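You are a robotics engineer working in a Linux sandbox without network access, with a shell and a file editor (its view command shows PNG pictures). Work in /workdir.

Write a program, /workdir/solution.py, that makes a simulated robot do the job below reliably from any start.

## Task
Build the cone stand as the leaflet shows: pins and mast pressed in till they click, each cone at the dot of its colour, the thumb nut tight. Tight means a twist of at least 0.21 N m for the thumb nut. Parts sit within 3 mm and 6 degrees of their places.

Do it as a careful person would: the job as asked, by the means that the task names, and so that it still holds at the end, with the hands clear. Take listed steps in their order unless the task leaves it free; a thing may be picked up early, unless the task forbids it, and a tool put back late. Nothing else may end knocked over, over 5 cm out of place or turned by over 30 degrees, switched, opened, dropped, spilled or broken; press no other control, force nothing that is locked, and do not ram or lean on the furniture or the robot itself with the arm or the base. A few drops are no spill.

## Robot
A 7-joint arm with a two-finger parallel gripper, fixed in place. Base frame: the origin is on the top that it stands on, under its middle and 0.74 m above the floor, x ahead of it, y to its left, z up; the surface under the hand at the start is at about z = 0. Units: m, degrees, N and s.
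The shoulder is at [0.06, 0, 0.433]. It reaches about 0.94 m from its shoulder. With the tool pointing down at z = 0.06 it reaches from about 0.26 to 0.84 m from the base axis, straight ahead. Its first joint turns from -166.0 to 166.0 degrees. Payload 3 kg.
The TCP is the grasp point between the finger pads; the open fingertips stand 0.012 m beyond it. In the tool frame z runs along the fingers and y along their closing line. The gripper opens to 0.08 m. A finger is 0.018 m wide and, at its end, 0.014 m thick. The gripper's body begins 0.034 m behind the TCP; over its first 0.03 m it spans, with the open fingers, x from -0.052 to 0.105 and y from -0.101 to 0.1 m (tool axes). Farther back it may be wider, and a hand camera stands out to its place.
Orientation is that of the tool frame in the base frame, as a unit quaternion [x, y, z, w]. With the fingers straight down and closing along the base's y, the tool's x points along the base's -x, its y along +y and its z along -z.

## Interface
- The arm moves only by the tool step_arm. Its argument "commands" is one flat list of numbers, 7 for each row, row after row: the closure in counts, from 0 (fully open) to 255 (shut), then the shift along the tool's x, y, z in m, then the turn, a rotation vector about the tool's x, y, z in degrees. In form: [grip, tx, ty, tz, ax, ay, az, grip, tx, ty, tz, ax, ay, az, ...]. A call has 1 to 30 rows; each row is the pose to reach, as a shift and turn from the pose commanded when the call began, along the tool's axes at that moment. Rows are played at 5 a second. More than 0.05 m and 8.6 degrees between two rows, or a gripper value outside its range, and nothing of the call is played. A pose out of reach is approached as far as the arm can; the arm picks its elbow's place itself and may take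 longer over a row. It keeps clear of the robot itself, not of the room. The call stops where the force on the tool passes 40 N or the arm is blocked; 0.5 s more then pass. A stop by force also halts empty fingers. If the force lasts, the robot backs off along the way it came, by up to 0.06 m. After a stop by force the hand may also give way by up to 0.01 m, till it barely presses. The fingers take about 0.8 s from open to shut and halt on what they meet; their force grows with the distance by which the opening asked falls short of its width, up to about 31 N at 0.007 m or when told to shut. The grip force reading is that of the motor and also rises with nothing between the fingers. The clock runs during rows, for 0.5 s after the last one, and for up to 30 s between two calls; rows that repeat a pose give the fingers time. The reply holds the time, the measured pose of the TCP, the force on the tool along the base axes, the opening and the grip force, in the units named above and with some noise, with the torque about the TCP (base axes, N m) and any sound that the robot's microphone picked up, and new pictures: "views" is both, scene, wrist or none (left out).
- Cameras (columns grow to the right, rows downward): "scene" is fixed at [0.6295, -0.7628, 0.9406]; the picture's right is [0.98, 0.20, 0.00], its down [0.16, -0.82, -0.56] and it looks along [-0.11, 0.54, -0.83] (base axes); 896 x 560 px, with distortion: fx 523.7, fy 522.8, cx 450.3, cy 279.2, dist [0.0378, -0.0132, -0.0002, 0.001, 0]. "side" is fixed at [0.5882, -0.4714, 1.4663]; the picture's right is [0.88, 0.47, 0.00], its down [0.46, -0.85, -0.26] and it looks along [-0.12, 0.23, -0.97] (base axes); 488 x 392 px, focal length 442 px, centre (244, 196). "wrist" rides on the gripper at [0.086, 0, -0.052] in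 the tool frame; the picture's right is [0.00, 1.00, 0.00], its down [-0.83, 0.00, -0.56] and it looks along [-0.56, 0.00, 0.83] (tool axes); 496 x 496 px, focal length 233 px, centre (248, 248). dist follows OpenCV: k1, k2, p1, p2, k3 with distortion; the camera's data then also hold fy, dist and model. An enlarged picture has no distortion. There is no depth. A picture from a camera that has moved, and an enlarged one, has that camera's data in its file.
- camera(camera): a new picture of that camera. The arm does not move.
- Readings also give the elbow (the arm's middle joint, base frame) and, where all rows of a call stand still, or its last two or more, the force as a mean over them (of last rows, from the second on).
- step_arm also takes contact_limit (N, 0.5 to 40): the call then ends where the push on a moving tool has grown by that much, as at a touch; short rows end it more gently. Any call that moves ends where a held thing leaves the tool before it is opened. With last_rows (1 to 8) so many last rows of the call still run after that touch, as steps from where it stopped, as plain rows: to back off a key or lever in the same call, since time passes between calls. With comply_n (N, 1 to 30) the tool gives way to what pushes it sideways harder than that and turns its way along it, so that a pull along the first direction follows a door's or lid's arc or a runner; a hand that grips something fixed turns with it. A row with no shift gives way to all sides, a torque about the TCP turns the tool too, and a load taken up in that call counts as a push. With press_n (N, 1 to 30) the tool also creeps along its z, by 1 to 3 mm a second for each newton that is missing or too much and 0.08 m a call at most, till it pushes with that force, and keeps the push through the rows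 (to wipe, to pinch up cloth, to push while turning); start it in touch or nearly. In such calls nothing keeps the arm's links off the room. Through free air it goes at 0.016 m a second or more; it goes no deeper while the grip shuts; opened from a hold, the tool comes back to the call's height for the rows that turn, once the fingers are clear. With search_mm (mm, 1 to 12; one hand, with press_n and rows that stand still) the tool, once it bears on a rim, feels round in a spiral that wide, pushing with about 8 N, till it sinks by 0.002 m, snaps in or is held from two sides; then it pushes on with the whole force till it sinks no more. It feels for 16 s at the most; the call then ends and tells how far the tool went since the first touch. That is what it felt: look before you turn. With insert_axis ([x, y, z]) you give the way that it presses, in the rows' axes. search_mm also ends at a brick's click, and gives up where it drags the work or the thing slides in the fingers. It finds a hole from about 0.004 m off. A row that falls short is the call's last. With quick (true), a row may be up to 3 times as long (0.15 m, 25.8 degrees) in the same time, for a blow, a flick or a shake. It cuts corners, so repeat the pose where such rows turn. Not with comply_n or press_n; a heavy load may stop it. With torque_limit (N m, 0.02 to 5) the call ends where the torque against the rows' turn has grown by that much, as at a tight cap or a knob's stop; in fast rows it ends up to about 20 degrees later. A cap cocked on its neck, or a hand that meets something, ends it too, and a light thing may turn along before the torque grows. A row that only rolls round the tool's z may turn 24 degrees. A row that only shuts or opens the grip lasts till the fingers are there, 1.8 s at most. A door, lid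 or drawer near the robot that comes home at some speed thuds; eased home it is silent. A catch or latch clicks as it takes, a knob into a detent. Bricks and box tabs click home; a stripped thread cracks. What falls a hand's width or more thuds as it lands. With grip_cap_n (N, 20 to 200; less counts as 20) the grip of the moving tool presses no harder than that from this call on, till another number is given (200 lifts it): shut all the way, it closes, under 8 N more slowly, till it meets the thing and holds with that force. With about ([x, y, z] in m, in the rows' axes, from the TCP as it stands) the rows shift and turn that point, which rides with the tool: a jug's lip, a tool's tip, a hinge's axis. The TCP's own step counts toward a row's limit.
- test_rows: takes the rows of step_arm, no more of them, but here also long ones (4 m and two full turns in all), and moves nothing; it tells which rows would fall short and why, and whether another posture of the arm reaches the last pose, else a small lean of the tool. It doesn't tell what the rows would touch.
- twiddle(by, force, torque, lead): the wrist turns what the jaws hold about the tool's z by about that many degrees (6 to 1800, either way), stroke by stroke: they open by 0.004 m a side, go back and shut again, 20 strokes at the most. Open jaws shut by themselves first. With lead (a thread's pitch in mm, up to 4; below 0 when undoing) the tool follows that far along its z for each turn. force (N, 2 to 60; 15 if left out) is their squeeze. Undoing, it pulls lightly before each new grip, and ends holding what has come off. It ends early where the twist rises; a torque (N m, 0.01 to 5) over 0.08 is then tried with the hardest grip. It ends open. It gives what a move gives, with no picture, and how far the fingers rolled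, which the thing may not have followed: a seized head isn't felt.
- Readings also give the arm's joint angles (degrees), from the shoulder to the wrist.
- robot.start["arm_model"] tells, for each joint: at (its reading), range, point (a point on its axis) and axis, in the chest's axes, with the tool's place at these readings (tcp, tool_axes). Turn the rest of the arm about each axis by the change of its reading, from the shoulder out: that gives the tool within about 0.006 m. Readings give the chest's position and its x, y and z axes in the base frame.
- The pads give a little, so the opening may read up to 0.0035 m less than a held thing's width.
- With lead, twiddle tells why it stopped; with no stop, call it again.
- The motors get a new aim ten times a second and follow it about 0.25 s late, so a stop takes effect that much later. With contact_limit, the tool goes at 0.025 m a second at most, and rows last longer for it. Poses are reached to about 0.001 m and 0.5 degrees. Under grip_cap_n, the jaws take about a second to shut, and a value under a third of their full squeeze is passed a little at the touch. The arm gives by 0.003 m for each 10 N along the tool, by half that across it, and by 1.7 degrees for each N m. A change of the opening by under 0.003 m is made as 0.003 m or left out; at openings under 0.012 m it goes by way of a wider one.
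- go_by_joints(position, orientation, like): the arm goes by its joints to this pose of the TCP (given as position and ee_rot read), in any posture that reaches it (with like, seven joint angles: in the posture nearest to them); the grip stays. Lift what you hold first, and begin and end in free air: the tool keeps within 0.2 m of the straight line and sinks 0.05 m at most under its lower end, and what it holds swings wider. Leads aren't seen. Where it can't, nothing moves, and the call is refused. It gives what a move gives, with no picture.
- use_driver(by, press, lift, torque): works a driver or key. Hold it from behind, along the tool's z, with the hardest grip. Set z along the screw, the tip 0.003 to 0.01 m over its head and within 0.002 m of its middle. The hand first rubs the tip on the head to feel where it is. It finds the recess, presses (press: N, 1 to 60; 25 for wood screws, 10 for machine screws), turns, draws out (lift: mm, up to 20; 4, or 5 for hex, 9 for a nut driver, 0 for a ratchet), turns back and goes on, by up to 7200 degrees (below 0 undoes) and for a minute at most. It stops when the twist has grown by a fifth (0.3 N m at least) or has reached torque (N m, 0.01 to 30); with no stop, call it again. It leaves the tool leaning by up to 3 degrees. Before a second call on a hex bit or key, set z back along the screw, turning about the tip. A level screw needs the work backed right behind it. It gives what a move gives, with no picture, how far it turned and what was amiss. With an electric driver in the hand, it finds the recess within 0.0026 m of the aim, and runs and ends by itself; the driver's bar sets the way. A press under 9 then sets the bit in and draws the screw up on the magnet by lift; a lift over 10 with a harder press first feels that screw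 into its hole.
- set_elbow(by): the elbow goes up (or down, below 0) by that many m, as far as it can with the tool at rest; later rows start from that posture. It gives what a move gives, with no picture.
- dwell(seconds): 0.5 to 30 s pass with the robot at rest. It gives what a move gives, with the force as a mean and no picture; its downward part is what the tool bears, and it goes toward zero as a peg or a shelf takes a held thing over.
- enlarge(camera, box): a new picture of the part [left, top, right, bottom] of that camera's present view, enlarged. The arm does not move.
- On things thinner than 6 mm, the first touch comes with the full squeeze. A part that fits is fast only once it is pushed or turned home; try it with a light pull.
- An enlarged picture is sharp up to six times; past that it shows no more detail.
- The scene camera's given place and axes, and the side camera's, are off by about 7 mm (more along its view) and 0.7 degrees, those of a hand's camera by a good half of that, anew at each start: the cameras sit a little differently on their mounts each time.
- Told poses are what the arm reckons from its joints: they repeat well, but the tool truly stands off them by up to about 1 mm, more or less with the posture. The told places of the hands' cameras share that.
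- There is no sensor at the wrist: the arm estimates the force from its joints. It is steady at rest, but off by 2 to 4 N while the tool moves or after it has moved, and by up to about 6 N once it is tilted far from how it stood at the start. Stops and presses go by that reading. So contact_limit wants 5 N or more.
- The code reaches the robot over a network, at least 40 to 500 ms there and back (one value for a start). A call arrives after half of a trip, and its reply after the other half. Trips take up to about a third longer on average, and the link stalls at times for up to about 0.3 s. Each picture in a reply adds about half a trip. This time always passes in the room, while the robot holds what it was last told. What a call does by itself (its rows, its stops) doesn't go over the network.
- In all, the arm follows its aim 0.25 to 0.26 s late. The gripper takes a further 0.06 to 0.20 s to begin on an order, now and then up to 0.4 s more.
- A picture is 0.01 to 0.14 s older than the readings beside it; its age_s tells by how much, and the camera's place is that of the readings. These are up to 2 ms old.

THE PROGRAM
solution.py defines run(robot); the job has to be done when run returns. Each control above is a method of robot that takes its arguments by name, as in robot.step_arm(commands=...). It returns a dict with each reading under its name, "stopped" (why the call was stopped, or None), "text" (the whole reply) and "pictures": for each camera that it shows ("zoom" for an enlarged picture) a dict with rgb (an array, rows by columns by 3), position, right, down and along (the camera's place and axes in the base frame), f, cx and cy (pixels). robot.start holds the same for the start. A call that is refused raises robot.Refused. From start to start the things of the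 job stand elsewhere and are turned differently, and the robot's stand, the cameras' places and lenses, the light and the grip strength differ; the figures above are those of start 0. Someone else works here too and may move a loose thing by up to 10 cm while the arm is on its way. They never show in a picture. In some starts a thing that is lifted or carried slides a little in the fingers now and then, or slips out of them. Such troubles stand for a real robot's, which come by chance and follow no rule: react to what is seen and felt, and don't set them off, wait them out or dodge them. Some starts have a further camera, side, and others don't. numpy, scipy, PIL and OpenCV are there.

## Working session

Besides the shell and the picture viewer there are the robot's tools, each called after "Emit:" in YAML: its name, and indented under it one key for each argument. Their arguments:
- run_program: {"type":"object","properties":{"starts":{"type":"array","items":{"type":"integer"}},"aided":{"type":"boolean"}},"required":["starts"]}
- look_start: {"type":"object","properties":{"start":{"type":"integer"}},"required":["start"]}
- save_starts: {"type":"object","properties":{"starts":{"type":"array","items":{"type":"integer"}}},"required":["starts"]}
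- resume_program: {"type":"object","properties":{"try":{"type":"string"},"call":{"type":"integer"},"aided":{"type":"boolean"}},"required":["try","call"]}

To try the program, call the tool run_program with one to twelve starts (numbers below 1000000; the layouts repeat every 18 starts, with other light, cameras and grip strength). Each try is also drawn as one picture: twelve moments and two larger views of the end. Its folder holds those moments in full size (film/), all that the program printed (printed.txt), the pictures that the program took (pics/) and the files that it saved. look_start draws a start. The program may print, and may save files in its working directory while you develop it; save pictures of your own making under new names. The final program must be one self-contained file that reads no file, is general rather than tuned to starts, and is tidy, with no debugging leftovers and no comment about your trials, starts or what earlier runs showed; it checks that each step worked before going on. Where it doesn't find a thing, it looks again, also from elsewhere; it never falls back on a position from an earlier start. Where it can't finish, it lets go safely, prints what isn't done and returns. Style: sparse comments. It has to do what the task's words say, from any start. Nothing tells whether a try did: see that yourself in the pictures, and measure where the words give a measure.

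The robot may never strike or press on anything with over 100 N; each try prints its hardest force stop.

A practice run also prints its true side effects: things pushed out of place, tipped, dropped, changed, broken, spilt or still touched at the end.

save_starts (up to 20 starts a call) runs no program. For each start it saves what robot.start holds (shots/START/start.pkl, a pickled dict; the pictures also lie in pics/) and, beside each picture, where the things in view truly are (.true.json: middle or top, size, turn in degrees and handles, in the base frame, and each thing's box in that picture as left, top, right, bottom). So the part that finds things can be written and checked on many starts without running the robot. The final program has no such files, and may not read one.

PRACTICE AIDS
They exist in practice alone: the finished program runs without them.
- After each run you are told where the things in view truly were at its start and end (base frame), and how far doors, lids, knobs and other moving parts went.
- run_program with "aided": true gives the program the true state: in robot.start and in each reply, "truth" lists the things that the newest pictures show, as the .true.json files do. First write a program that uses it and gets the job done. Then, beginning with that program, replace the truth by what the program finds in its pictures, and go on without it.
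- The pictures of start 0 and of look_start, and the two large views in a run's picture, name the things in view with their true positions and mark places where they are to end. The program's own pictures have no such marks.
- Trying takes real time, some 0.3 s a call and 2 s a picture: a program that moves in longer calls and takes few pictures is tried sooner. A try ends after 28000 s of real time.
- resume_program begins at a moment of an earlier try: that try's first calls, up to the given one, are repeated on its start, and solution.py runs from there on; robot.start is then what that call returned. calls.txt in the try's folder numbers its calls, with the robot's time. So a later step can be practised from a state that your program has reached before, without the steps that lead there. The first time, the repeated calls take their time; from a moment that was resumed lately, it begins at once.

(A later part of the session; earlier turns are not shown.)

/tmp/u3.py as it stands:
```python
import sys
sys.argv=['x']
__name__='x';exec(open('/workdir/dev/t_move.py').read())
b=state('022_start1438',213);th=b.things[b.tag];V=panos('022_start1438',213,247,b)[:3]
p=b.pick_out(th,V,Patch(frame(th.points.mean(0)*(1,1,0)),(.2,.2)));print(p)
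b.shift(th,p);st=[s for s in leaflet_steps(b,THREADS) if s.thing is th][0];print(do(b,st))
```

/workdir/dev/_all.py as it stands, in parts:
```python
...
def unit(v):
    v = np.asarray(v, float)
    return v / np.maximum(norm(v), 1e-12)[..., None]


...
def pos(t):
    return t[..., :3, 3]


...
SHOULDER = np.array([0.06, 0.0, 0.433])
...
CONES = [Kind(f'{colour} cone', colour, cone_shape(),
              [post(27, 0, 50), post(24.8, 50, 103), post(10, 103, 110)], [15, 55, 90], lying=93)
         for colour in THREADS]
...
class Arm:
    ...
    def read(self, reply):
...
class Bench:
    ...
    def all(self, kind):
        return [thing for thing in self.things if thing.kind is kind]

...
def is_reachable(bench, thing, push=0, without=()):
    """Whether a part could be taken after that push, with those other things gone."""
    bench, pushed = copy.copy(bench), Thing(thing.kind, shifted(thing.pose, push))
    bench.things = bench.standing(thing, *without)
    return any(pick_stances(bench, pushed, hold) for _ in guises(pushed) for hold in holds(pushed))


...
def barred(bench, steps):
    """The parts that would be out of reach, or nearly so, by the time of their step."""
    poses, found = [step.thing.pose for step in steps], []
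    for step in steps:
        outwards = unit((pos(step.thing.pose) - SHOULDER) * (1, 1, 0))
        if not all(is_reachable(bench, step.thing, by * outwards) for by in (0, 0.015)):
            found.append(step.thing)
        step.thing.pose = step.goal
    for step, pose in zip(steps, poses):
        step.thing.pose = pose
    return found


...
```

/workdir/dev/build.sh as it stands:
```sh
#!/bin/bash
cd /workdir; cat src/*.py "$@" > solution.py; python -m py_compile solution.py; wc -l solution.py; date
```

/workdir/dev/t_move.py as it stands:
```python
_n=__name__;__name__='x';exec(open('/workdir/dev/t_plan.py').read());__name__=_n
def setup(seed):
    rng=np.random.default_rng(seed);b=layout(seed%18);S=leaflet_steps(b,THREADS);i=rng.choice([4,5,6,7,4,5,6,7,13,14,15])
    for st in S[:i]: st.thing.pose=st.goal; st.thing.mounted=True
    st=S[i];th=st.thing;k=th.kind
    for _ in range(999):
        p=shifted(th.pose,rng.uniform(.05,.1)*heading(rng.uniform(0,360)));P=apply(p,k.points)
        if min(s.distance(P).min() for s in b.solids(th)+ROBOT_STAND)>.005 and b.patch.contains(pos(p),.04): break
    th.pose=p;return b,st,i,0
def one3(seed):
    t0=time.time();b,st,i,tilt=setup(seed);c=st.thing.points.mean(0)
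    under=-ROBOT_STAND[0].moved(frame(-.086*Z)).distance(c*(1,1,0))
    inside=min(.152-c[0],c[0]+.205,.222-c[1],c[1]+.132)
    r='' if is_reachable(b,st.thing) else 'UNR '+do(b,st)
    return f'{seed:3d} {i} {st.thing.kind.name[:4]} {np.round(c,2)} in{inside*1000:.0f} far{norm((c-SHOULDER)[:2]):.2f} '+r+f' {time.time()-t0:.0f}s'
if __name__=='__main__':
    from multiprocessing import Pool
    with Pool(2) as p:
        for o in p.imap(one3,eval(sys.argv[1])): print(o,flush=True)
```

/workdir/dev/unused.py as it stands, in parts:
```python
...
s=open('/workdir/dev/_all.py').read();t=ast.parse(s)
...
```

```bash
cd /workdir && cat src/60_bench.py; cat /tmp/b1.py; cat /tmp/p1.py; cat /tmp/p2.py
```

```text
# ---------------------------------------------------------------- keeping track of the bench

KIT = [(BASE, 1), *[(cone, 1) for cone in CONES], (LEAFLET, 1), (GUIDE, 1), (SEAT, 4),
       (FULL_RACK, 1), (WASHER, 1), (NUT, 1)]
# Spots to look at, as shares of the bench's half length and half width.
ROUNDS = [[(-0.53, 0.2), (-0.32, -0.45), (0.08, 0.2), (0.48, -0.2)],
          [(0.6, 0.15), (0.25, -0.55), (-0.2, 0.5), (-0.7, 0.55)],
          [(-0.45, -0.1), (-0.05, -0.2), (0.3, 0.3), (0.65, -0.5)]]


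def unexplored(patch):
    """What to keep off at first: things anywhere on the bench, and a wall behind any far edge."""
    length, width = patch.half / MM
    walls = map(box(-2000, 2000, width - 10, 2000, 0, 2000).moved, patch.pose @ spins(180))
    return ([wall for wall in walls if wall.distance(Z) > 0.29]
            + [box(-length, length, -width, width, 0, 265).moved(patch.pose)])


def vacant(places, things):
    return [place for place in places
            if all(norm(pos(place) - pos(thing.pose)) > 0.02 for thing in things)]


class Bench:
    """What stands where, and the arm's ways among it."""

    def __init__(self, arm):
        self.arm, self.things, self.fixed = arm, [], []
        self.patch = self.held = self.in_hand = None

    def all(self, kind):
        return [thing for thing in self.things if thing.kind is kind]

    def standing(self, *without):
        return [thing for thing in self.things
                if not thing.lost and thing not in (self.held, *without)]

    def solids(self, *without):
        return self.fixed + solids_of(self.standing(*without))

    def hiding(self, *without):
        carried = [] if self.held in (None, *without) else self.carried().solids
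        return self.solids(*without) + ROBOT_STAND[:1] + carried

    def carried(self):
        self.held.pose = self.arm.tool @ self.in_hand
        return self.held

    def room(self, joints):
        load = apply(self.in_hand, self.held.kind.points) if self.held else None
        return clearance(joints, self.solids() + [TOP], self.arm.opening, load)

    def way(self, start, goal):
        wide, narrow = (Router(start, goal, self.room, margin * MM) for margin in (30, 14))
        return wide.plain() or narrow.plain() or narrow.winding()

    def travel(self, joints):
        stops = self.way(self.arm.joints, joints)
        if stops is None:
            raise Trouble('there is no free way for the arm')
        for stop in stops:
            self.arm.jump(stop)
        self.arm.play([self.arm.aim])

    def approach(self, stances):
        """Goes to the first of the stances to which there is a way."""
        for stance in stances[:12:2]:
            if self.way(self.arm.joints, stance.joints):
                self.travel(stance.joints)
                return stance
        raise Trouble('there is no way to put it down')

    def viewpoint(self, target, height, slant):
        """An easy posture with the camera about that high over the target, or None."""
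        steps = np.linspace(-0.25, 0.25, 11)
        options = np.array(list(itertools.product(steps, steps, [0], range(-60, 61, 20))))
        tools = looking_at(target, target + height * Z + slant + options[:, :3],
                           azimuth(target - SHOULDER) + options[:, 3])
        joints, cost = easy_posture(tools)
        cost += 20 * norm(options[:, :2]) + abs(options[:, 3]) / 50
        cost[(self.room(joints) < 0.05) | (norm((pos(tools) - SHOULDER)[:, :2]) < 0.3)] = np.inf
        return joints[cost.argmin()] if np.isfinite(cost.min()) else None

    def look_at(self, target, height, slant=(0, 0, 0)):
        joints = self.viewpoint(target, height, slant)
        if joints is None:
            raise Trouble('there is no place to look from')
        self.travel(joints)

    def spot(self, share):
        return apply(self.patch.pose, (*(share * self.patch.half), 0))

    def survey(self):
        arm = self.arm
        arm.move_by(Z * max(0.42 - pos(arm.tool)[2], 0))
        replies = arm.robot.start, arm.robot.camera(camera='scene')
        scenes = [reply['pictures']['scene'] for reply in replies]
        self.patch = find_bench([View(scene, gain=View(scene).balance()) for scene in scenes])
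        views = []
        for shares in ROUNDS:
            self.fixed = unexplored(self.patch)
            for share in shares:
                self.look_at(self.spot(share), 0.5)
                views.append(arm.panorama())
            missing = self.take_stock(views)
            if not missing:
                leaflet, = self.all(LEAFLET)
                self.patch.pose = max(self.patch.pose @ spins(180),
                                      key=lambda side: pos(inv(side) @ leaflet.pose)[1])
                self.fixed = [find_wall(views, self.patch, solids_of(self.things))]
                return views
        raise Trouble(f'the {missing.name} was not found')

    def take_stock(self, views):
        """Finds the kit in the views; returns the first kind that falls short."""
        arm = self.arm
        arm.gain = np.median([view.balance() for view in views], 0)
        for view in views:
            view.gain = arm.gain
        self.things, self.patch = [], find_bench(views)
        correction = calibrate(views, guesses(BASE, views, self.patch, ROBOT_STAND[:1], 4))
        if correction is None:
            return BASE
        arm.correction = correction
        for kind, count in KIT:
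            patch = Patch(self.patch.pose, self.patch.half - 0.04 * (kind is LEAFLET))
            poses = find(kind, views, patch, ROBOT_STAND[:1] + solids_of(self.things), count)
            if len(poses) < count:
                return kind
            self.things += [Thing(kind, pose) for pose in poses]
        rack, = self.all(FULL_RACK)
        rack.kind = RACK
        self.things += [Thing(kind, rack.pose @ frame((x * MM, 0, 5 * MM)))
                        for kind, x in [(MAST, 0)] + [(PIN, x) for x in RACK_HOLES]]
        return None

    def refine_camera(self, views):
        """Adds near views of the base from all round to those that the camera is set by."""
        base, = self.all(BASE)
        target, views = pos(base.pose), list(views)
        for yaw in (60, -20, -100, -180):
            yaws = azimuth(target - SHOULDER) + yaw + np.repeat([0, -20, 20], 3)
            heights = np.tile([0.3, 0.36, 0.42], 3)[:, None]
            eyes = target + heights * (Z - 0.35 * heading(yaws))
            joints, cost = easy_posture(looking_at(target, eyes, yaws))
            usable = np.flatnonzero((cost < 5) & (self.room(joints) > 0.03))
            if len(usable):
                self.travel(joints[usable[0]])
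                views.append(self.arm.panorama())
        correction = calibrate(views, [base.pose])
        if correction is not None:
            self.arm.correction = correction
        base.pose = settle(BASE, base.pose, views, self.hiding(base), 4)[0]
        return views

    def dot_colours(self, views):
        base, = self.all(BASE)
        dots = apply(base.pose, [(x * MM, DOT_Y * MM, 10 * MM) for x in BOSSES])
        votes = {colour: sum(view.shows(colour, dots) for view in views) for colour in THREADS}
        order = max(itertools.permutations(THREADS),
                    key=lambda colours: sum(votes[colour][i] for i, colour in enumerate(colours)))
        if sum(votes[colour][i] > 0 for i, colour in enumerate(order)) < 3:
            raise Trouble('the colours of the dots cannot be read')
        return order

    def riders(self, thing):
        return [other for other in self.things if other.mounted and thing.kind is BASE]

    def with_riders(self, thing):
        if not self.riders(thing):
            return thing.kind
        kind = copy.copy(thing.kind)
        kind.shape = Assembly([thing] + self.riders(thing))
        return kind

    def shift(self, thing, pose):
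        for rider in self.riders(thing):
            rider.pose = pose @ inv(thing.pose) @ rider.pose
        thing.pose, thing.lost = pose, False

    def masked(self, view):
        if self.held:
            view.hand |= view.covered(self.carried().solids)
        return view

    def refit(self, thing, span=8, detail=None):
        """Looks at a thing from where the hand is; says whether it may still be there."""
        views = [self.arm.close_up(thing.points, (span + 4) * MM if stands(thing) else 0.12)]
        if detail is not None:
            views.append(self.arm.close_up([detail], 0.05))
        kind, hiding = self.with_riders(thing), self.hiding(thing, *self.riders(thing))
        views = [view for view in map(self.masked, views)
                 if len(showing(kind.shape, thing.pose, view, hiding)[0]) > 15]
        if not views:
            return True
        pose, score = settle(kind, thing.pose, views, hiding, span)
        if score < 0.75:
            fits = [(pose, score), settle(kind, pose, views, hiding, 2),
                    settle(kind, thing.pose, views, hiding, 1)]
            pose, score = max(fits, key=lambda result: result[1] - 0.1 * thing.is_off(result[0]))
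        if score > SURE:
            self.shift(thing, pose)
        return score > LIKELY and not thing.is_off(pose)

    def seems_gone(self, thing, view):
        points = np.vstack([0.6 * solid.points() + 0.4 * pos(solid.pose) for solid in thing.solids])
        seen = view.sees(points, 4) & unhidden(points, view.eye, self.hiding(thing) + ROBOT_TRUNK)
        return seen.mean() > 0.5 and view.shows(thing.kind.colour, points[seen]).mean() < 0.5

    def glance(self):
        """Finds again whatever in view has left its place."""
        view = self.arm.look()
        loose = [thing for thing in self.things
                 if not (thing.mounted or thing.kind in (LEAFLET, RACK, PIN, MAST))]
        strays = [thing for thing in loose
                  if self.seems_gone(thing, view) and not self.refit(thing)]
        for thing in strays:
            self.seek(thing)

    def seek(self, thing):
        """Looks for a thing round its last place, then all over the bench; from other sides
        each time."""
        thing.searches += 1
        last = thing.points.mean(0) * (1, 1, 0)
        tiles = [self.spot((x, y)) for x in (-0.7, -0.25, 0.25, 0.7) for y in (-0.5, 0.5)]
        for middle in [last] + sorted(tiles, key=lambda tile: norm(tile - last)):
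            views = []
            for yaw in 45 * (thing.searches - 1) + np.array([0, 120, 240]):
                joints = self.viewpoint(middle, 0.38, 0.16 * heading(yaw))
                if joints is not None:
                    self.travel(joints)
                    views.append(self.masked(self.arm.panorama()))
            patch = Patch(frame(middle), [0.32 if thing.kind is BASE else 0.2] * 2)
            pose = self.pick_out(thing, views, patch) if views else None
            if pose is not None:
                return self.shift(thing, pose)
        raise Trouble(f'the {thing.kind.name} is nowhere to be seen')

    def pick_out(self, thing, views, patch):
        kind = thing.kind
        others = self.standing(thing, *self.riders(thing))
        known = solids_of(others) + ROBOT_STAND[:1]
        if kind is BASE:
            return next(iter(find(self.with_riders(thing), views, patch, known)), None)
        for place in self.free_holes(thing) + self.free_seats(thing):
            if fit(kind.shape, place, views, (1, 1, 0, 0.5, 0.5, 1), hiding=known)[1] > 0.42:
                return place
        return find_fallen(kind, views, patch, others, self.patch)

    def free_seats(self, thing):
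        """The places on the stand that would take this part, if it is a cone."""
        seats = [shifted(seat.pose, 4 * MM * Z) for seat in self.all(SEAT) if seat.mounted]
        cones = [other for other in self.standing(thing) if other.kind in CONES]
        return vacant(seats, cones) if thing.kind in CONES else []

    def free_holes(self, thing):
        """The places in the rack that would take this part."""
        rack, = self.all(RACK)
        holes = [rack.pose @ frame((x * MM, 0, 5 * MM))
                 for x in {PIN: RACK_HOLES, MAST: [0]}.get(thing.kind, [])]
        return vacant(holes, [other for other in self.all(thing.kind) if other is not thing])

    def check_hold(self):
        """Measures how the held thing sits between the fingers; says whether it sat still."""
        thing, tool = self.carried(), self.arm.tool
        before = thing.points
        for margin in (0.015, 0.04, 0.12):
            view = self.arm.close_up(before, margin)
            pose, score = between_fingers(thing.kind, thing.pose, tool, view, self.hiding(thing))
            if score > SURE:
                self.in_hand = inv(tool) @ pose
                return norm(self.carried().points - before).max() < 2.5 * MM
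        raise Trouble('it does not show between the fingers')


import sys
sys.argv=['x']
__name__='x';exec(open('/workdir/dev/t_plan.py').read());__name__='__main__'
def f(s):
    b=layout(s) if s<18 else restock('028_start345677');return s,[(t.kind.name,pos(t.pose).round(2)[:2].tolist()) for t in barred(b,leaflet_steps(b,THREADS))]
from multiprocessing import Pool
with Pool(2) as p: print([r for r in p.map(f,range(19)) if r[1]])
exec(open('/workdir/dev/lib.py').read())
b=restock('028_start2190');a=b.arm;S=leaflet_steps(b,THREADS);print(a.starts)
for st in S[:3]: st.thing.pose=st.goal;st.thing.mounted=True
th=S[3].thing;print(pos(th.pose));a.opening=.023
v=a.at(220).look();h=b.hiding(th);ims=[]
for span in (8,4,1):
    p,s=settle(PIN,th.pose,[v],h,span);print(span,(pos(p)-pos(th.pose))/MM,s,len(showing(PIN.shape,p,v,h)[0]));ims.append(draw(v,PIN.shape,p,hiding=h))
V=[a.at(n).panorama() for n in (225,234,244)];known=solids_of(b.standing(th))+ROBOT_STAND[:1]
for pl in b.free_holes(th):
    print(pos(pl),fit(PIN.shape,pl,V,(1,1,0,.5,.5,1),hiding=known)[1],[(len(showing(PIN.shape,pl,v,known)[0]),round(fit(PIN.shape,pl,[v],(1,1,0,.5,.5,1),hiding=known)[1],2)) for v in V])
for v in V:
    im=draw(v,PIN.shape,th.pose,hiding=known,scale=3);c=(3*v.project(th.points.mean(0))).astype(int);ims.append(im[c[1]-240:c[1]+240,c[0]-240:c[0]+240])
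save('a',ims,3,480)
print(b.pick_out(th,V,Patch(frame(th.points.mean(0)*(1,1,0)),(.2,.2))))
exec(open('/workdir/dev/lib.py').read())
b=restock('028_start2190');a=b.arm;S=leaflet_steps(b,THREADS)
for st in S[:3]: st.thing.pose=st.goal;st.thing.mounted=True
th=S[3].thing;a.opening=.023;last=th.points.mean(0)*(1,1,0)
tiles=sorted([b.spot((x,y)) for x in (-.7,-.25,.25,.7) for y in (-.5,.5)],key=lambda t:norm(t-last))
V=[a.at(n).panorama() for n in (433,442,451)];known=solids_of(b.standing(th))+ROBOT_STAND[:1]
a.starts
for V in ([a.at(n).panorama() for n in (433,442,451)],):
  for t in tiles[-2:]:
    p=b.pick_out(th,V,Patch(frame(t),(.2,.2)));print(t,p)
    if p is not None: break
ims=[]
print(fit(PIN.looks(p),p,V,[0]*6,hiding=known,reaches=(2,))[1])
for v in V:
    print(fit(PIN.looks(p),p,[v],[0]*6,hiding=known,reaches=(2,))[1])
    im=draw(v,PIN.looks(p),p,hiding=known);c=np.clip(v.project(apply(p,PIN.middle)).astype(int),150,v.size-150);ims.append(im[c[1]-150:c[1]+150,c[0]-150:c[0]+150])
save('a',ims,3,400)
```

```bash
cd /workdir && python - <<'E'
import re
p='src/70_plan.py';s=open(p).read()
old="""        outwards = unit((pos(step.thing.pose) - SHOULDER) * (1, 1, 0))
        if not all(is_reachable(bench, step.thing, by * outwards) for by in (0, 0.015)):
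"""
new="""        outwards = unit((pos(step.thing.pose) - SHOULDER) * (1, 1, 0))
        margins = [0] if step.thing.kind in CONES else [0, 0.015]
        if not all(is_reachable(bench, step.thing, margin * outwards) for margin in margins):
"""
assert old in s
open(p,'w').write(s.replace(old,new))
E
dev/build.sh; time python /tmp/b1.py; time python /tmp/p1.py; time python /tmp/p2.py 2>&1 | tail -8; cat src/*.py > dev/_all.py; python dev/unused.py; awk 'length>100' src/*.py
```

```text
2323 solution.py
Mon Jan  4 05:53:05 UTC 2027
[(5, [('washer', [0.8, -0.37])]), (18, [('washer', [0.8, -0.37])])]
[6, 16, 26, 36, 46, 56, 66, 76, 225, 234, 244, 254, 263, 272, 282, 291, 300, 310, 320, 329, 338, 349, 358, 367, 377, 386, 395, 405, 414, 423, 433, 442, 451, 469, 479, 488, 497, 524, 533, 542, 569, 578, 587, 596]
[0.2572 0.0071 0.005 ]
8 [-1.1779 -0.1104  0.    ] 0.2976155881593885 45
4 [-0.7058  0.5585  0.    ] 0.7100050165455419 45
1 [-0.7051  0.5581  0.    ] 0.7087612931119532 45
[0.2572 0.0071 0.005 ] 0.5093900411378546 [(53, 0.52), (53, 0.51), (0, 0.0)]
[0.2495 0.0464 0.005 ] 0.11672877624061076 [(57, 0.22), (55, 0.04), (9, 0.0)]
[0.2418 0.0856 0.005 ] 0.13556424571810047 [(58, 0.18), (58, 0.05), (47, 0.19)]
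[0.2341 0.1249 0.005 ] 0.0461014092423736 [(59, 0.05), (58, 0.04), (55, 0.02)]
[[ 0.1926  0.9813  0.      0.2572]
 [-0.9813  0.1926  0.      0.0071]
 [ 0.      0.      1.      0.005 ]
 [ 0.      0.      0.      1.    ]]
              ~~~~~~~~~^^^
  File "/workdir/dev/_all.py", line 704, in looks
    return LYING_PIN if self is PIN and 60 < tilt_of(pose) < 120 else self.shape
                                             ~~~~~~~^^^^^^
  File "/workdir/dev/_all.py", line 93, in tilt_of
    return angle_between(t[..., :3, 2], Z)
                         ~^^^^^^^^^^^^
TypeError: 'NoneType' object is not subscriptable
def run
real	0m29.233s
user	0m55.811s
sys	0m0.513s

real	0m1.146s
user	0m1.000s
sys	0m0.164s

real	0m50.675s
user	0m50.269s
sys	0m0.396s
```

```bash
cd /workdir && time python /tmp/u3.py 2>&1 | tail -8; time python dev/t_move.py "range(600)" 2>&1 | tail -20
```

```text
[[ 0.9995  0.0306  0.      0.123 ]
 [-0.0306  0.9995  0.      0.1731]
 [-0.      0.      1.      0.    ]
 [ 0.      0.      0.      1.    ]]
aside-seat() 
580 6 seat [0.28 0.4  0.01] in-179 far0.46  0s
581 4 seat [ 0.3  -0.05  0.01] in-144 far0.24  0s
582 7 seat [0.41 0.26 0.01] in-262 far0.44  0s
583 6 seat [ 0.24 -0.15  0.01] in-90 far0.24  0s
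584 7 seat [ 0.4  -0.02  0.01] in-245 far0.34  0s
585 5 seat [0.14 0.06 0.01] in10 far0.10 UNR aside-mast() 56:10+3  7s
586 14 wash [0.46 0.24 0.  ] in-309 far0.47  0s
587 15 thum [ 0.56 -0.08  0.01] in-404 far0.50  0s
588 5 seat [ 0.23 -0.13  0.01] in-82 far0.22  0s
589 5 seat [ 0.55 -0.07  0.01] in-397 far0.49  0s
590 5 seat [0.19 0.14 0.01] in-42 far0.20  0s
591 4 seat [0.14 0.25 0.01] in-25 far0.26  0s
592 7 seat [0.39 0.54 0.01] in-323 far0.64  0s
593 15 thum [0.8  0.09 0.01] in-647 far0.74  0s
594 6 seat [ 0.61 -0.01  0.01] in-463 far0.55  0s
595 14 wash [0.85 0.15 0.  ] in-701 far0.81  0s
596 13 thre [0.54 0.09 0.01] in-391 far0.49  0s
597 7 seat [0.15 0.11 0.01] in2 far0.14  0s
598 4 seat [0.25 0.15 0.01] in-101 far0.25  0s
599 14 wash [ 0.79 -0.46  0.  ] in-641 far0.86 UNR NONE![ 0.79 -0.46  0.  ] 9s
real	0m42.085s
user	0m41.049s
sys	0m0.275s

real	1m12.420s
user	2m10.930s
sys	0m1.034s
```

```bash
cd /workdir && python dev/t_move.py "range(600)" > /tmp/move.txt 2>&1; grep -c . /tmp/move.txt; grep 'NONE' /tmp/move.txt; cat dev/t_move.py; (python dev/t_plan.py > /tmp/plan2.txt 2>&1 &) 
```

```text
600
 97 5 seat [0.14 0.03 0.01] in7 far0.09 UNR NONE![0.14 0.03 0.  ] 4s
239 14 wash [ 0.79 -0.43  0.  ] in-638 far0.85 UNR NONE![ 0.79 -0.43  0.  ] 11s
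264 5 seat [ 0.14 -0.07  0.01] in15 far0.10 UNR NONE![ 0.14 -0.07  0.  ] 5s
599 14 wash [ 0.79 -0.46  0.  ] in-641 far0.86 UNR NONE![ 0.79 -0.46  0.  ] 9s
_n=__name__;__name__='x';exec(open('/workdir/dev/t_plan.py').read());__name__=_n
def setup(seed):
    rng=np.random.default_rng(seed);b=layout(seed%18);S=leaflet_steps(b,THREADS);i=rng.choice([4,5,6,7,4,5,6,7,13,14,15])
    for st in S[:i]: st.thing.pose=st.goal; st.thing.mounted=True
    st=S[i];th=st.thing;k=th.kind
    for _ in range(999):
        p=shifted(th.pose,rng.uniform(.05,.1)*heading(rng.uniform(0,360)));P=apply(p,k.points)
        if min(s.distance(P).min() for s in b.solids(th)+ROBOT_STAND)>.005 and b.patch.contains(pos(p),.04): break
    th.pose=p;return b,st,i,0
def one3(seed):
    t0=time.time();b,st,i,tilt=setup(seed);c=st.thing.points.mean(0)
    under=-ROBOT_STAND[0].moved(frame(-.086*Z)).distance(c*(1,1,0))
    inside=min(.152-c[0],c[0]+.205,.222-c[1],c[1]+.132)
    r='' if is_reachable(b,st.thing) else 'UNR '+do(b,st)
    return f'{seed:3d} {i} {st.thing.kind.name[:4]} {np.round(c,2)} in{inside*1000:.0f} far{norm((c-SHOULDER)[:2]):.2f} '+r+f' {time.time()-t0:.0f}s'
if __name__=='__main__':
    from multiprocessing import Pool
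    with Pool(2) as p:
        for o in p.imap(one3,eval(sys.argv[1])): print(o,flush=True)
```

```bash
cd /workdir && for i in $(seq 110); do pgrep -f t_plan.py >/dev/null || break; sleep 5; done; cut -c1-200 /tmp/plan2.txt; echo; diff <(cut -c1-150 /tmp/plan.txt) <(cut -c1-150 /tmp/plan2.txt) | head -20
```

```text
 0  67s
 1  58s
 2  51s
 3  74s
 4  57s
 5 early blue early gree early wash 71s
 6  54s
 7  61s
 8  63s
 9  68s
10  59s
11  58s
12  seat:32:10+6  67s
13  60s
14  57s
15  56s
16  53s

1,2c1,2
<  0  60s
<  1  53s
---
>  0  67s
>  1  58s
4c4
<  3  pin:-24:9+1  80s
---
>  3  74s
6,18c6,17
<  5 early blue early gree early wash 70s
<  6  55s
<  7  59s
<  8  60s
<  9  65s
< 10  57s
< 11  61s
< 12  seat:32:10+6  69s
< 13  52s
```

```bash
cd /workdir && sleep 20; tail -1 /tmp/plan2.txt; dev/build.sh && rm -rf dev/src_029 && cp -r src dev/src_029 && md5sum solution.py
```

```text
17  53s
2323 solution.py
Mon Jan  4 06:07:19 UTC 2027
8f7263ab65c81ed8d96dddebffbdeb3d  solution.py
```

Emit:
run_program:
  starts: [3000,3019,3038,3057,3076,3095,3114,3133,3152,3209]

```text
start 3000: the program ran to its end; ended at 1145 s after 613 calls; force stops 0; side effects: none; picture: runs/029_start3000/film.png
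truly, at the start (base frame, m): cone stand base middle [0.353, -0.29, 0.019], turned -49.0 degrees; cone seat middle [0.115, -0.253, 0.014], turned 51.0 degrees; yellow overlock cone middle [0.472, -0.732, 0.055], turned 31.0 degrees; cone seat middle [0.034, -0.215, 0.014], turned -164.0 degrees; green overlock cone middle [0.223, -0.659, 0.055], turned -5.0 degrees; cone seat middle [-0.057, -0.326, 0.014], turned -164.0 degrees; red overlock cone middle [0.669, -0.585, 0.055], turned 23.0 degrees; cone seat middle [0.18, -0.127, 0.014], turned 157.0 degrees; blue overlock cone middle [0.468, -0.494, 0.055], turned 178.0 degrees; thread guide middle [0.256, -0.377, 0.01], turned -43.0 degrees; thick washer middle [0.115, -0.457, 0.004], turned -151.0 degrees; spool pin middle [0.233, 0.125, 0.055], turned -79.0 degrees; spool pin middle [0.241, 0.086, 0.055], turned -79.0 degrees; spool pin middle [0.248, 0.047, 0.055], turned -79.0 degrees; spool pin middle [0.256, 0.008, 0.055], turned -79.0 degrees; square mast middle [0.265, -0.037, 0.115], turned -79.0 degrees
truly, at the end (base frame, m): cone stand base middle [0.353, -0.29, 0.019], turned -49.0 degrees; cone seat middle [0.319, -0.268, 0.04], turned 61.0 degrees; yellow overlock cone middle [0.268, -0.208, 0.085], turned -138.0 degrees; cone seat middle [0.37, -0.327, 0.04], turned -148.0 degrees; green overlock cone middle [0.319, -0.268, 0.085], turned 126.0 degrees; cone seat middle [0.42, -0.387, 0.04], turned 89.0 degrees; red overlock cone middle [0.369, -0.326, 0.085], turned -146.0 degrees; cone seat middle [0.268, -0.208, 0.04], turned 152.0 degrees; blue overlock cone middle [0.42, -0.386, 0.085], turned 8.0 degrees; thread guide middle [0.365, -0.279, 0.2], turned -50.0 degrees; thick washer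 middle [0.384, -0.263, 0.214], turned 43.0 degrees; square mast middle [0.383, -0.264, 0.12], turned -140.0 degrees; thumb nut middle [0.383, -0.264, 0.225], turned 56.0 degrees
pin: lifting it was stopped: stopped in row 6: the held thing left the tool; the commanded pose is now the measured one
The stand is built; the thumb nut bore a twist of 0.28 N m.

start 3019: the program ran to its end; ended at 1371 s after 753 calls; force stops 0; side effects: none; picture: runs/029_start3019/film.png
truly, at the start (base frame, m): cone stand base middle [0.275, -0.4, 0.019], turned -90.0 degrees; cone seat middle [0.055, -0.164, 0.014], turned 98.0 degrees; yellow overlock cone middle [-0.015, -0.746, 0.055], turned 118.0 degrees; cone seat middle [0.536, -0.003, 0.014], turned 84.0 degrees; green overlock cone middle [0.163, -0.691, 0.055], turned 78.0 degrees; cone seat middle [0.53, -0.209, 0.014], turned -100.0 degrees; red overlock cone middle [0.328, -0.803, 0.055], turned 63.0 degrees; cone seat middle [0.385, -0.352, 0.014], turned 103.0 degrees; blue overlock cone middle [0.314, -0.683, 0.055], turned 101.0 degrees; thread guide middle [0.154, -0.338, 0.01], turned -95.0 degrees; thick washer middle [0.297, -0.607, 0.004], turned -68.0 degrees; spool pin middle [0.257, -0.021, 0.055], turned -75.0 degrees; spool pin middle [0.267, -0.059, 0.055], turned -75.0 degrees; spool pin middle [0.277, -0.098, 0.055], turned -75.0 degrees; spool pin middle [0.288, -0.137, 0.055], turned -75.0 degrees; square mast middle [0.299, -0.18, 0.115], turned -75.0 degrees
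truly, at the end (base frame, m): cone stand base middle [0.275, -0.4, 0.019], turned -90.0 degrees; cone seat middle [0.262, -0.283, 0.04], turned 24.0 degrees; yellow overlock cone middle [0.262, -0.283, 0.085], turned -17.0 degrees; cone seat middle [0.262, -0.439, 0.04], turned 31.0 degrees; green overlock cone middle [0.263, -0.362, 0.085], turned -177.0 degrees; cone seat middle [0.263, -0.362, 0.04], turned -33.0 degrees; red overlock cone middle [0.262, -0.44, 0.085], turned -133.0 degrees; cone seat middle [0.263, -0.518, 0.04], turned 7.0 degrees; blue overlock cone middle [0.263, -0.518, 0.085], turned 176.0 degrees; thread guide middle [0.291, -0.4, 0.2], turned -91.0 degrees; thick washer middle [0.316, -0.4, 0.214], turned 88.0 degrees; spool pin middle [0.263, -0.283, 0.06], turned -135.0 degrees; spool pin middle [0.263, -0.361, 0.06], turned -106.0 degrees; spool pin middle [0.263, -0.439, 0.06], turned 76.0 degrees; spool pin middle [0.263, -0.517, 0.06], turned 175.0 degrees; square mast middle [0.315, -0.4, 0.12], turned -91.0 degrees
pin: lifting it was stopped: stopped in row 5: the held thing left the tool; the commanded pose is now the measured one
seat: lifting it was stopped: stopped in row 7: the held thing left the tool; the commanded pose is now the measured one
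washer: the arm was stopped on its way: the held thing left the tool; the commanded pose is now the measured one
The stand is built; the thumb nut bore a twist of 0.32 N m.

start 3038: the program ran to its end; ended at 1046 s after 607 calls; force stops 0; side effects: none; picture: runs/029_start3038/film.png
truly, at the start (base frame, m): cone stand base middle [0.538, 0.283, 0.019], turned 1.0 degrees; cone seat middle [0.262, 0.469, 0.014], turned 160.0 degrees; yellow overlock cone middle [0.912, 0.131, 0.055], turned -82.0 degrees; cone seat middle [0.411, 0.402, 0.014], turned -50.0 degrees; green overlock cone middle [0.778, 0.203, 0.055], turned 46.0 degrees; cone seat middle [0.198, 0.207, 0.014], turned -116.0 degrees; red overlock cone middle [0.885, 0.273, 0.055], turned -121.0 degrees; cone seat middle [0.332, -0.038, 0.014], turned -29.0 degrees; blue overlock cone middle [0.79, 0.304, 0.055], turned 134.0 degrees; thread guide middle [0.504, 0.135, 0.01], turned -13.0 degrees; thick washer middle [0.69, 0.106, 0.004], turned -118.0 degrees; spool pin middle [0.067, 0.336, 0.055], turned 1.0 degrees; spool pin middle [0.107, 0.337, 0.055], turned 1.0 degrees; spool pin middle [0.147, 0.337, 0.055], turned 1.0 degrees; spool pin middle [0.187, 0.338, 0.055], turned 1.0 degrees; square mast middle [0.232, 0.339, 0.115], turned 1.0 degrees
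truly, at the end (base frame, m): cone stand base middle [0.538, 0.283, 0.019], turned 1.0 degrees; cone seat middle [0.577, 0.272, 0.04], turned -57.0 degrees; yellow overlock cone middle [0.422, 0.269, 0.085], turned 114.0 degrees; cone seat middle [0.655, 0.274, 0.04], turned -132.0 degrees; green overlock cone middle [0.5, 0.271, 0.085], turned -178.0 degrees; cone seat middle [0.422, 0.269, 0.04], turned -2.0 degrees; red overlock cone middle [0.578, 0.272, 0.085], turned 53.0 degrees; cone seat middle [0.5, 0.271, 0.04], turned -163.0 degrees; blue overlock cone middle [0.657, 0.275, 0.085], turned -61.0 degrees; thread guide middle [0.538, 0.299, 0.2], turned 0.0 degrees; thick washer middle [0.538, 0.324, 0.214], turned 100.0 degrees; spool pin middle [0.421, 0.269, 0.06], turned -142.0 degrees; spool pin middle [0.499, 0.27, 0.06], turned 48.0 degrees; spool pin middle [0.577, 0.272, 0.06], turned -36.0 degrees; spool pin middle [0.655, 0.274, 0.06], turned -164.0 degrees; square mast middle [0.537, 0.323, 0.12], turned 1.0 degrees
The stand is built; the thumb nut bore a twist of 0.39 N m.

start 3057: the program ran to its end; ended at 1267 s after 615 calls; force stops 0; side effects: none; picture: runs/029_start3057/film.png
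truly, at the start (base frame, m): cone stand base middle [0.468, 0.322, 0.019], turned 2.0 degrees; cone seat middle [0.033, 0.536, 0.014], turned -56.0 degrees; yellow overlock cone middle [0.83, 0.093, 0.055], turned -32.0 degrees; cone seat middle [0.213, 0.097, 0.014], turned 38.0 degrees; green overlock cone middle [0.788, 0.234, 0.055], turned 119.0 degrees; cone seat middle [0.218, 0.188, 0.014], turned -157.0 degrees; red overlock cone middle [0.896, 0.26, 0.055], turned -148.0 degrees; cone seat middle [0.433, 0.47, 0.014], turned -74.0 degrees; blue overlock cone middle [0.701, 0.262, 0.055], turned -76.0 degrees; thread guide middle [0.417, 0.095, 0.01], turned -74.0 degrees; thick washer middle [0.266, 0.285, 0.004], turned 65.0 degrees; spool pin middle [0.094, 0.383, 0.055], turned 11.0 degrees; spool pin middle [0.134, 0.39, 0.055], turned 11.0 degrees; spool pin middle [0.173, 0.398, 0.055], turned 11.0 degrees; spool pin middle [0.212, 0.406, 0.055], turned 11.0 degrees; square mast middle [0.256, 0.415, 0.115], turned 11.0 degrees
truly, at the end (base frame, m): cone stand base middle [0.468, 0.322, 0.019], turned 2.0 degrees; cone seat middle [0.584, 0.315, 0.04], turned 5.0 degrees; yellow overlock cone middle [0.35, 0.306, 0.085], turned -164.0 degrees; cone seat middle [0.43, 0.309, 0.04], turned -73.0 degrees; green overlock cone middle [0.43, 0.31, 0.085], turned -75.0 degrees; cone seat middle [0.351, 0.306, 0.04], turned -147.0 degrees; red overlock cone middle [0.508, 0.312, 0.085], turned 26.0 degrees; cone seat middle [0.507, 0.312, 0.04], turned -154.0 degrees; blue overlock cone middle [0.585, 0.315, 0.085], turned 121.0 degrees; thread guide middle [0.467, 0.339, 0.2], turned 2.0 degrees; thick washer middle [0.466, 0.363, 0.214], turned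 -46.0 degrees; spool pin middle [0.351, 0.306, 0.06], turned 177.0 degrees; spool pin middle [0.429, 0.309, 0.06], turned 49.0 degrees; spool pin middle [0.507, 0.312, 0.06], turned 39.0 degrees; spool pin middle [0.585, 0.315, 0.06], turned -126.0 degrees; square mast middle [0.466, 0.362, 0.12], turned 92.0 degrees
The stand is built; the thumb nut bore a twist of 0.27 N m.

start 3076: the program ran to its end; ended at 1175 s after 589 calls; force stops 0; side effects: none; picture: runs/029_start3076/film.png
truly, at the start (base frame, m): cone stand base middle [0.527, 0.275, 0.019], turned 0.0 degrees; cone seat middle [0.17, 0.095, 0.014], turned -32.0 degrees; yellow overlock cone middle [0.857, 0.119, 0.055], turned -159.0 degrees; cone seat middle [0.397, 0.491, 0.014], turned -69.0 degrees; green overlock cone middle [0.763, 0.095, 0.055], turned -14.0 degrees; cone seat middle [0.243, 0.527, 0.014], turned 96.0 degrees; red overlock cone middle [0.883, 0.277, 0.055], turned -20.0 degrees; cone seat middle [0.242, 0.199, 0.014], turned 168.0 degrees; blue overlock cone middle [0.754, 0.209, 0.055], turned -131.0 degrees; thread guide middle [0.364, 0.033, 0.01], turned -164.0 degrees; thick washer middle [0.472, 0.465, 0.004], turned 38.0 degrees; spool pin middle [0.076, 0.329, 0.055], turned -5.0 degrees; spool pin middle [0.116, 0.325, 0.055], turned -5.0 degrees; spool pin middle [0.156, 0.321, 0.055], turned -5.0 degrees; spool pin middle [0.196, 0.318, 0.055], turned -5.0 degrees; square mast middle [0.241, 0.313, 0.115], turned -5.0 degrees
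truly, at the end (base frame, m): cone stand base middle [0.527, 0.275, 0.019], turned 0.0 degrees; cone seat middle [0.41, 0.263, 0.04], turned 43.0 degrees; yellow overlock cone middle [0.409, 0.263, 0.085], turned 66.0 degrees; cone seat middle [0.644, 0.264, 0.04], turned 111.0 degrees; green overlock cone middle [0.488, 0.263, 0.085], turned 91.0 degrees; cone seat middle [0.488, 0.263, 0.04], turned 36.0 degrees; red overlock cone middle [0.566, 0.263, 0.085], turned 175.0 degrees; cone seat middle [0.566, 0.263, 0.04], turned 48.0 degrees; blue overlock cone middle [0.643, 0.263, 0.085], turned -26.0 degrees; thread guide middle [0.527, 0.291, 0.2], turned 0.0 degrees; thick washer middle [0.527, 0.316, 0.214], turned 143.0 degrees; spool pin middle [0.41, 0.263, 0.06], turned -121.0 degrees; spool pin middle [0.488, 0.263, 0.06], turned -14.0 degrees; spool pin middle [0.566, 0.263, 0.06], turned -61.0 degrees; spool pin middle [0.644, 0.263, 0.06], turned -127.0 degrees; square mast middle [0.527, 0.315, 0.12], turned 90.0 degrees
The stand is built; the thumb nut bore a twist of 0.35 N m.

start 3095: the program ran to its end; ended at 1021 s after 570 calls; force stops 0; side effects: none; picture: runs/029_start3095/film.png
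truly, at the start (base frame, m): cone stand base middle [0.49, 0.372, 0.019], turned -86.0 degrees; cone seat middle [0.453, -0.033, 0.014], turned -172.0 degrees; yellow overlock cone middle [0.874, 0.017, 0.055], turned 101.0 degrees; cone seat middle [0.355, -0.02, 0.014], turned 46.0 degrees; green overlock cone middle [0.579, 0.062, 0.055], turned -78.0 degrees; cone seat middle [0.121, 0.336, 0.014], turned -86.0 degrees; red overlock cone middle [0.877, 0.134, 0.055], turned -110.0 degrees; cone seat middle [0.222, 0.199, 0.014], turned 148.0 degrees; blue overlock cone middle [0.794, 0.31, 0.055], turned -15.0 degrees; thread guide middle [0.482, 0.154, 0.01], turned 1.0 degrees; thick washer middle [0.677, 0.18, 0.004], turned -52.0 degrees; spool pin middle [0.205, 0.376, 0.055], turned 4.0 degrees; spool pin middle [0.245, 0.379, 0.055], turned 4.0 degrees; spool pin middle [0.285, 0.382, 0.055], turned 4.0 degrees; spool pin middle [0.325, 0.384, 0.055], turned 4.0 degrees; square mast middle [0.37, 0.387, 0.115], turned 4.0 degrees
truly, at the end (base frame, m): cone stand base middle [0.49, 0.372, 0.019], turned -86.0 degrees; cone seat middle [0.486, 0.254, 0.04], turned -131.0 degrees; yellow overlock cone middle [0.471, 0.488, 0.085], turned -61.0 degrees; cone seat middle [0.481, 0.332, 0.04], turned 5.0 degrees; green overlock cone middle [0.475, 0.41, 0.085], turned 1.0 degrees; cone seat middle [0.475, 0.409, 0.04], turned -81.0 degrees; red overlock cone middle [0.482, 0.333, 0.085], turned -1.0 degrees; cone seat middle [0.47, 0.487, 0.04], turned 159.0 degrees; blue overlock cone middle [0.487, 0.254, 0.085], turned 65.0 degrees; thread guide middle [0.506, 0.373, 0.2], turned -87.0 degrees; thick washer middle [0.53, 0.374, 0.214], turned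 34.0 degrees; spool pin middle [0.47, 0.488, 0.06], turned -131.0 degrees; spool pin middle [0.475, 0.41, 0.06], turned 154.0 degrees; spool pin middle [0.48, 0.332, 0.06], turned 146.0 degrees; spool pin middle [0.486, 0.254, 0.06], turned 86.0 degrees; square mast middle [0.53, 0.374, 0.12], turned -87.0 degrees
The stand is built; the thumb nut bore a twist of 0.42 N m.

start 3114: the program ran to its end; ended at 1194 s after 638 calls; force stops 1, the hardest at 40 N; side effects: none; picture: runs/029_start3114/film.png
truly, at the start (base frame, m): cone stand base middle [0.5, -0.174, 0.019], turned -44.0 degrees; cone seat middle [0.279, -0.028, 0.014], turned -78.0 degrees; yellow overlock cone middle [0.626, -0.557, 0.055], turned 34.0 degrees; cone seat middle [0.18, 0.202, 0.014], turned -174.0 degrees; green overlock cone middle [0.536, -0.428, 0.055], turned -159.0 degrees; cone seat middle [0.432, 0.24, 0.014], turned 64.0 degrees; red overlock cone middle [0.789, -0.464, 0.055], turned -37.0 degrees; cone seat middle [0.526, -0.019, 0.014], turned 66.0 degrees; blue overlock cone middle [0.62, -0.37, 0.055], turned -144.0 degrees; thread guide middle [0.384, -0.244, 0.01], turned -40.0 degrees; thick washer middle [0.377, -0.422, 0.004], turned -84.0 degrees; spool pin middle [0.279, 0.124, 0.055], turned -45.0 degrees; spool pin middle [0.308, 0.096, 0.055], turned -45.0 degrees; spool pin middle [0.336, 0.067, 0.055], turned -45.0 degrees; spool pin middle [0.364, 0.039, 0.055], turned -45.0 degrees; square mast middle [0.396, 0.007, 0.115], turned -45.0 degrees
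truly, at the end (base frame, m): cone stand base middle [0.5, -0.174, 0.019], turned -44.0 degrees; cone seat middle [0.464, -0.155, 0.04], turned -129.0 degrees; yellow overlock cone middle [0.408, -0.101, 0.085], turned -160.0 degrees; cone seat middle [0.408, -0.101, 0.04], turned 14.0 degrees; green overlock cone middle [0.463, -0.155, 0.085], turned -24.0 degrees; cone seat middle [0.575, -0.264, 0.04], turned -44.0 degrees; red overlock cone middle [0.518, -0.21, 0.085], turned 158.0 degrees; cone seat middle [0.519, -0.21, 0.04], turned 30.0 degrees; blue overlock cone middle [0.575, -0.264, 0.085], turned 141.0 degrees; thread guide middle [0.511, -0.162, 0.2], turned -45.0 degrees; thick washer middle [0.528, -0.145, 0.214], turned 110.0 degrees; spool pin middle [0.408, -0.101, 0.06], turned 104.0 degrees; square mast middle [0.528, -0.145, 0.12], turned -134.0 degrees; thumb nut middle [0.528, -0.145, 0.225], turned -25.0 degrees
seat: it is no longer where it was
The stand is built; the thumb nut bore a twist of 0.29 N m.

start 3133: the program ran to its end; ended at 1054 s after 597 calls; force stops 0; side effects: none; picture: runs/029_start3133/film.png
truly, at the start (base frame, m): cone stand base middle [0.509, 0.335, 0.019], turned 13.0 degrees; cone seat middle [0.197, 0.172, 0.014], turned 19.0 degrees; yellow overlock cone middle [0.801, 0.227, 0.055], turned 2.0 degrees; cone seat middle [0.318, 0.598, 0.014], turned 153.0 degrees; green overlock cone middle [0.677, 0.144, 0.055], turned 71.0 degrees; cone seat middle [-0.01, 0.38, 0.014], turned -42.0 degrees; red overlock cone middle [0.816, 0.346, 0.055], turned 142.0 degrees; cone seat middle [0.258, 0.277, 0.014], turned -49.0 degrees; blue overlock cone middle [0.729, 0.365,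 0.055], turned -169.0 degrees; thread guide middle [0.425, 0.125, 0.01], turned -29.0 degrees; thick washer middle [0.757, 0.167, 0.004], turned 44.0 degrees; spool pin middle [0.129, 0.391, 0.055], turned -2.0 degrees; spool pin middle [0.169, 0.39, 0.055], turned -2.0 degrees; spool pin middle [0.209, 0.389, 0.055], turned -2.0 degrees; spool pin middle [0.249, 0.387, 0.055], turned -2.0 degrees; square mast middle [0.294, 0.386, 0.115], turned -2.0 degrees
truly, at the end (base frame, m): cone stand base middle [0.509, 0.335, 0.019], turned 13.0 degrees; cone seat middle [0.398, 0.297, 0.04], turned -94.0 degrees; yellow overlock cone middle [0.398, 0.296, 0.085], turned -159.0 degrees; cone seat middle [0.55, 0.332, 0.04], turned 122.0 degrees; green overlock cone middle [0.475, 0.314, 0.085], turned -171.0 degrees; cone seat middle [0.474, 0.314, 0.04], turned 157.0 degrees; red overlock cone middle [0.55, 0.332, 0.085], turned -69.0 degrees; cone seat middle [0.626, 0.35, 0.04], turned -139.0 degrees; blue overlock cone middle [0.626, 0.35, 0.085], turned -19.0 degrees; thread guide middle [0.506, 0.351, 0.2], turned 13.0 degrees; thick washer middle [0.5, 0.375, 0.214], turned 126.0 degrees; spool pin middle [0.398, 0.297, 0.06], turned 154.0 degrees; spool pin middle [0.474, 0.314, 0.06], turned -33.0 degrees; spool pin middle [0.55, 0.332, 0.06], turned -24.0 degrees; spool pin middle [0.626, 0.35, 0.06], turned -92.0 degrees; square mast middle [0.5, 0.374, 0.12], turned 13.0 degrees
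The stand is built; the thumb nut bore a twist of 0.27 N m.

start 3152: the program ran to its end; ended at 1476 s after 765 calls; force stops 0; side effects: none; picture: runs/029_start3152/film.png
truly, at the start (base frame, m): cone stand base middle [0.491, 0.487, 0.019], turned 83.0 degrees; cone seat middle [0.35, 0.214, 0.014], turned -67.0 degrees; yellow overlock cone middle [0.744, 0.039, 0.055], turned 41.0 degrees; cone seat middle [0.343, 0.072, 0.014], turned 179.0 degrees; green overlock cone middle [0.654, 0.308, 0.055], turned -57.0 degrees; cone seat middle [0.207, 0.069, 0.014], turned 107.0 degrees; red overlock cone middle [0.829, 0.244, 0.055], turned -68.0 degrees; cone seat middle [0.149, 0.36, 0.014], turned -4.0 degrees; blue overlock cone middle [0.792, 0.336, 0.055], turned -9.0 degrees; thread guide middle [0.535, 0.148, 0.01], turned 101.0 degrees; thick washer middle [0.365, 0.148, 0.004], turned -81.0 degrees; spool pin middle [0.159, 0.53, 0.055], turned -23.0 degrees; spool pin middle [0.196, 0.514, 0.055], turned -23.0 degrees; spool pin middle [0.233, 0.498, 0.055], turned -23.0 degrees; spool pin middle [0.269, 0.483, 0.055], turned -23.0 degrees; square mast middle [0.311, 0.465, 0.115], turned -23.0 degrees
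truly, at the end (base frame, m): cone stand base middle [0.491, 0.487, 0.019], turned 83.0 degrees; cone seat middle [0.517, 0.602, 0.04], turned 115.0 degrees; yellow overlock cone middle [0.491, 0.37, 0.085], turned 110.0 degrees; cone seat middle [0.508, 0.524, 0.04], turned -91.0 degrees; green overlock cone middle [0.498, 0.448, 0.085], turned -2.0 degrees; cone seat middle [0.49, 0.369, 0.04], turned 32.0 degrees; red overlock cone middle [0.508, 0.525, 0.085], turned 105.0 degrees; cone seat middle [0.499, 0.447, 0.04], turned -108.0 degrees; blue overlock cone middle [0.517, 0.602, 0.085], turned 37.0 degrees; thread guide middle [0.475, 0.489, 0.2], turned 83.0 degrees; thick washer middle [0.451, 0.492, 0.214], turned 62.0 degrees; square mast middle [0.452, 0.492, 0.12], turned -6.0 degrees; thumb nut middle [0.452, 0.492, 0.225], turned 130.0 degrees; leaflet middle [0.842, 0.531, 0.133], turned 3.0 degrees
seat: the arm was stopped on its way: the held thing left the tool; the commanded pose is now the measured one
seat: the arm was stopped on its way: the held thing left the tool; the commanded pose is now the measured one
green cone: the arm was stopped on its way: the held thing left the tool; the commanded pose is now the measured one
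The stand is built; the thumb nut bore a twist of 0.29 N m.

start 3209: the program ran to its end; ended at 961 s after 620 calls; force stops 0; side effects: none; picture: runs/029_start3209/film.png
truly, at the start (base frame, m): cone stand base middle [0.543, -0.157, 0.019], turned -44.0 degrees; cone seat middle [0.272, 0.009, 0.014], turned -68.0 degrees; yellow overlock cone middle [0.638, -0.504, 0.055], turned -171.0 degrees; cone seat middle [0.204, -0.145, 0.014], turned -59.0 degrees; green overlock cone middle [0.707, -0.41, 0.055], turned -110.0 degrees; cone seat middle [0.601, 0.02, 0.014], turned 117.0 degrees; red overlock cone middle [0.726, -0.563, 0.055], turned 70.0 degrees; cone seat middle [0.347, -0.05, 0.014], turned 151.0 degrees; blue overlock cone middle [0.736, -0.297, 0.055], turned -142.0 degrees; thread guide middle [0.336, -0.308, 0.01], turned 74.0 degrees; thick washer middle [0.803, -0.373, 0.004], turned -114.0 degrees; spool pin middle [0.293, 0.174, 0.055], turned -27.0 degrees; spool pin middle [0.329, 0.156, 0.055], turned -27.0 degrees; spool pin middle [0.364, 0.138, 0.055], turned -27.0 degrees; spool pin middle [0.4, 0.119, 0.055], turned -27.0 degrees; square mast middle [0.44, 0.099, 0.115], turned -27.0 degrees
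truly, at the end (base frame, m): cone stand base middle [0.543, -0.157, 0.019], turned -44.0 degrees; cone seat middle [0.45, -0.084, 0.04], turned -59.0 degrees; yellow overlock cone middle [0.451, -0.084, 0.085], turned -1.0 degrees; cone seat middle [0.562, -0.193, 0.04], turned 69.0 degrees; green overlock cone middle [0.507, -0.138, 0.085], turned 147.0 degrees; cone seat middle [0.619, -0.246, 0.04], turned 73.0 degrees; red overlock cone middle [0.758, -0.564, 0.023], turned 63.0 degrees; cone seat middle [0.506, -0.138, 0.04], turned 144.0 degrees; blue overlock cone middle [0.338, 0.345, 0.055], turned 0.0 degrees; thread guide middle [0.336, -0.308, 0.01], turned 74.0 degrees; thick washer middle [0.444, 0.239, 0.004], turned -166.0 degrees; spool pin middle [0.45, -0.084, 0.06], turned 166.0 degrees; spool pin middle [0.506, -0.138, 0.06], turned -34.0 degrees; spool pin middle [0.562, -0.192, 0.06], turned -81.0 degrees; spool pin middle [0.619, -0.246, 0.06], turned -149.0 degrees; square mast middle [0.44, 0.098, 0.115], turned -27.0 degrees
red cone: lifting it was stopped: stopped in row 10: the held thing left the tool; the commanded pose is now the measured one
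red cone: there was no room to grip it
red cone: there was no room to grip it
red cone: there was no room to grip it
red cone: there was no room to grip it
red cone: there was no room to grip it
red cone: there was no room to grip it
red cone: there was no room to grip it
red cone: there was no room to grip it
red cone: there was no room to grip it
red cone: there was no room to grip it
red cone: there was no room to grip it
Not finished: the red cone could not be fitted. Still to be fitted: red cone, blue cone, mast, thread guide, washer, thumb nut.
```

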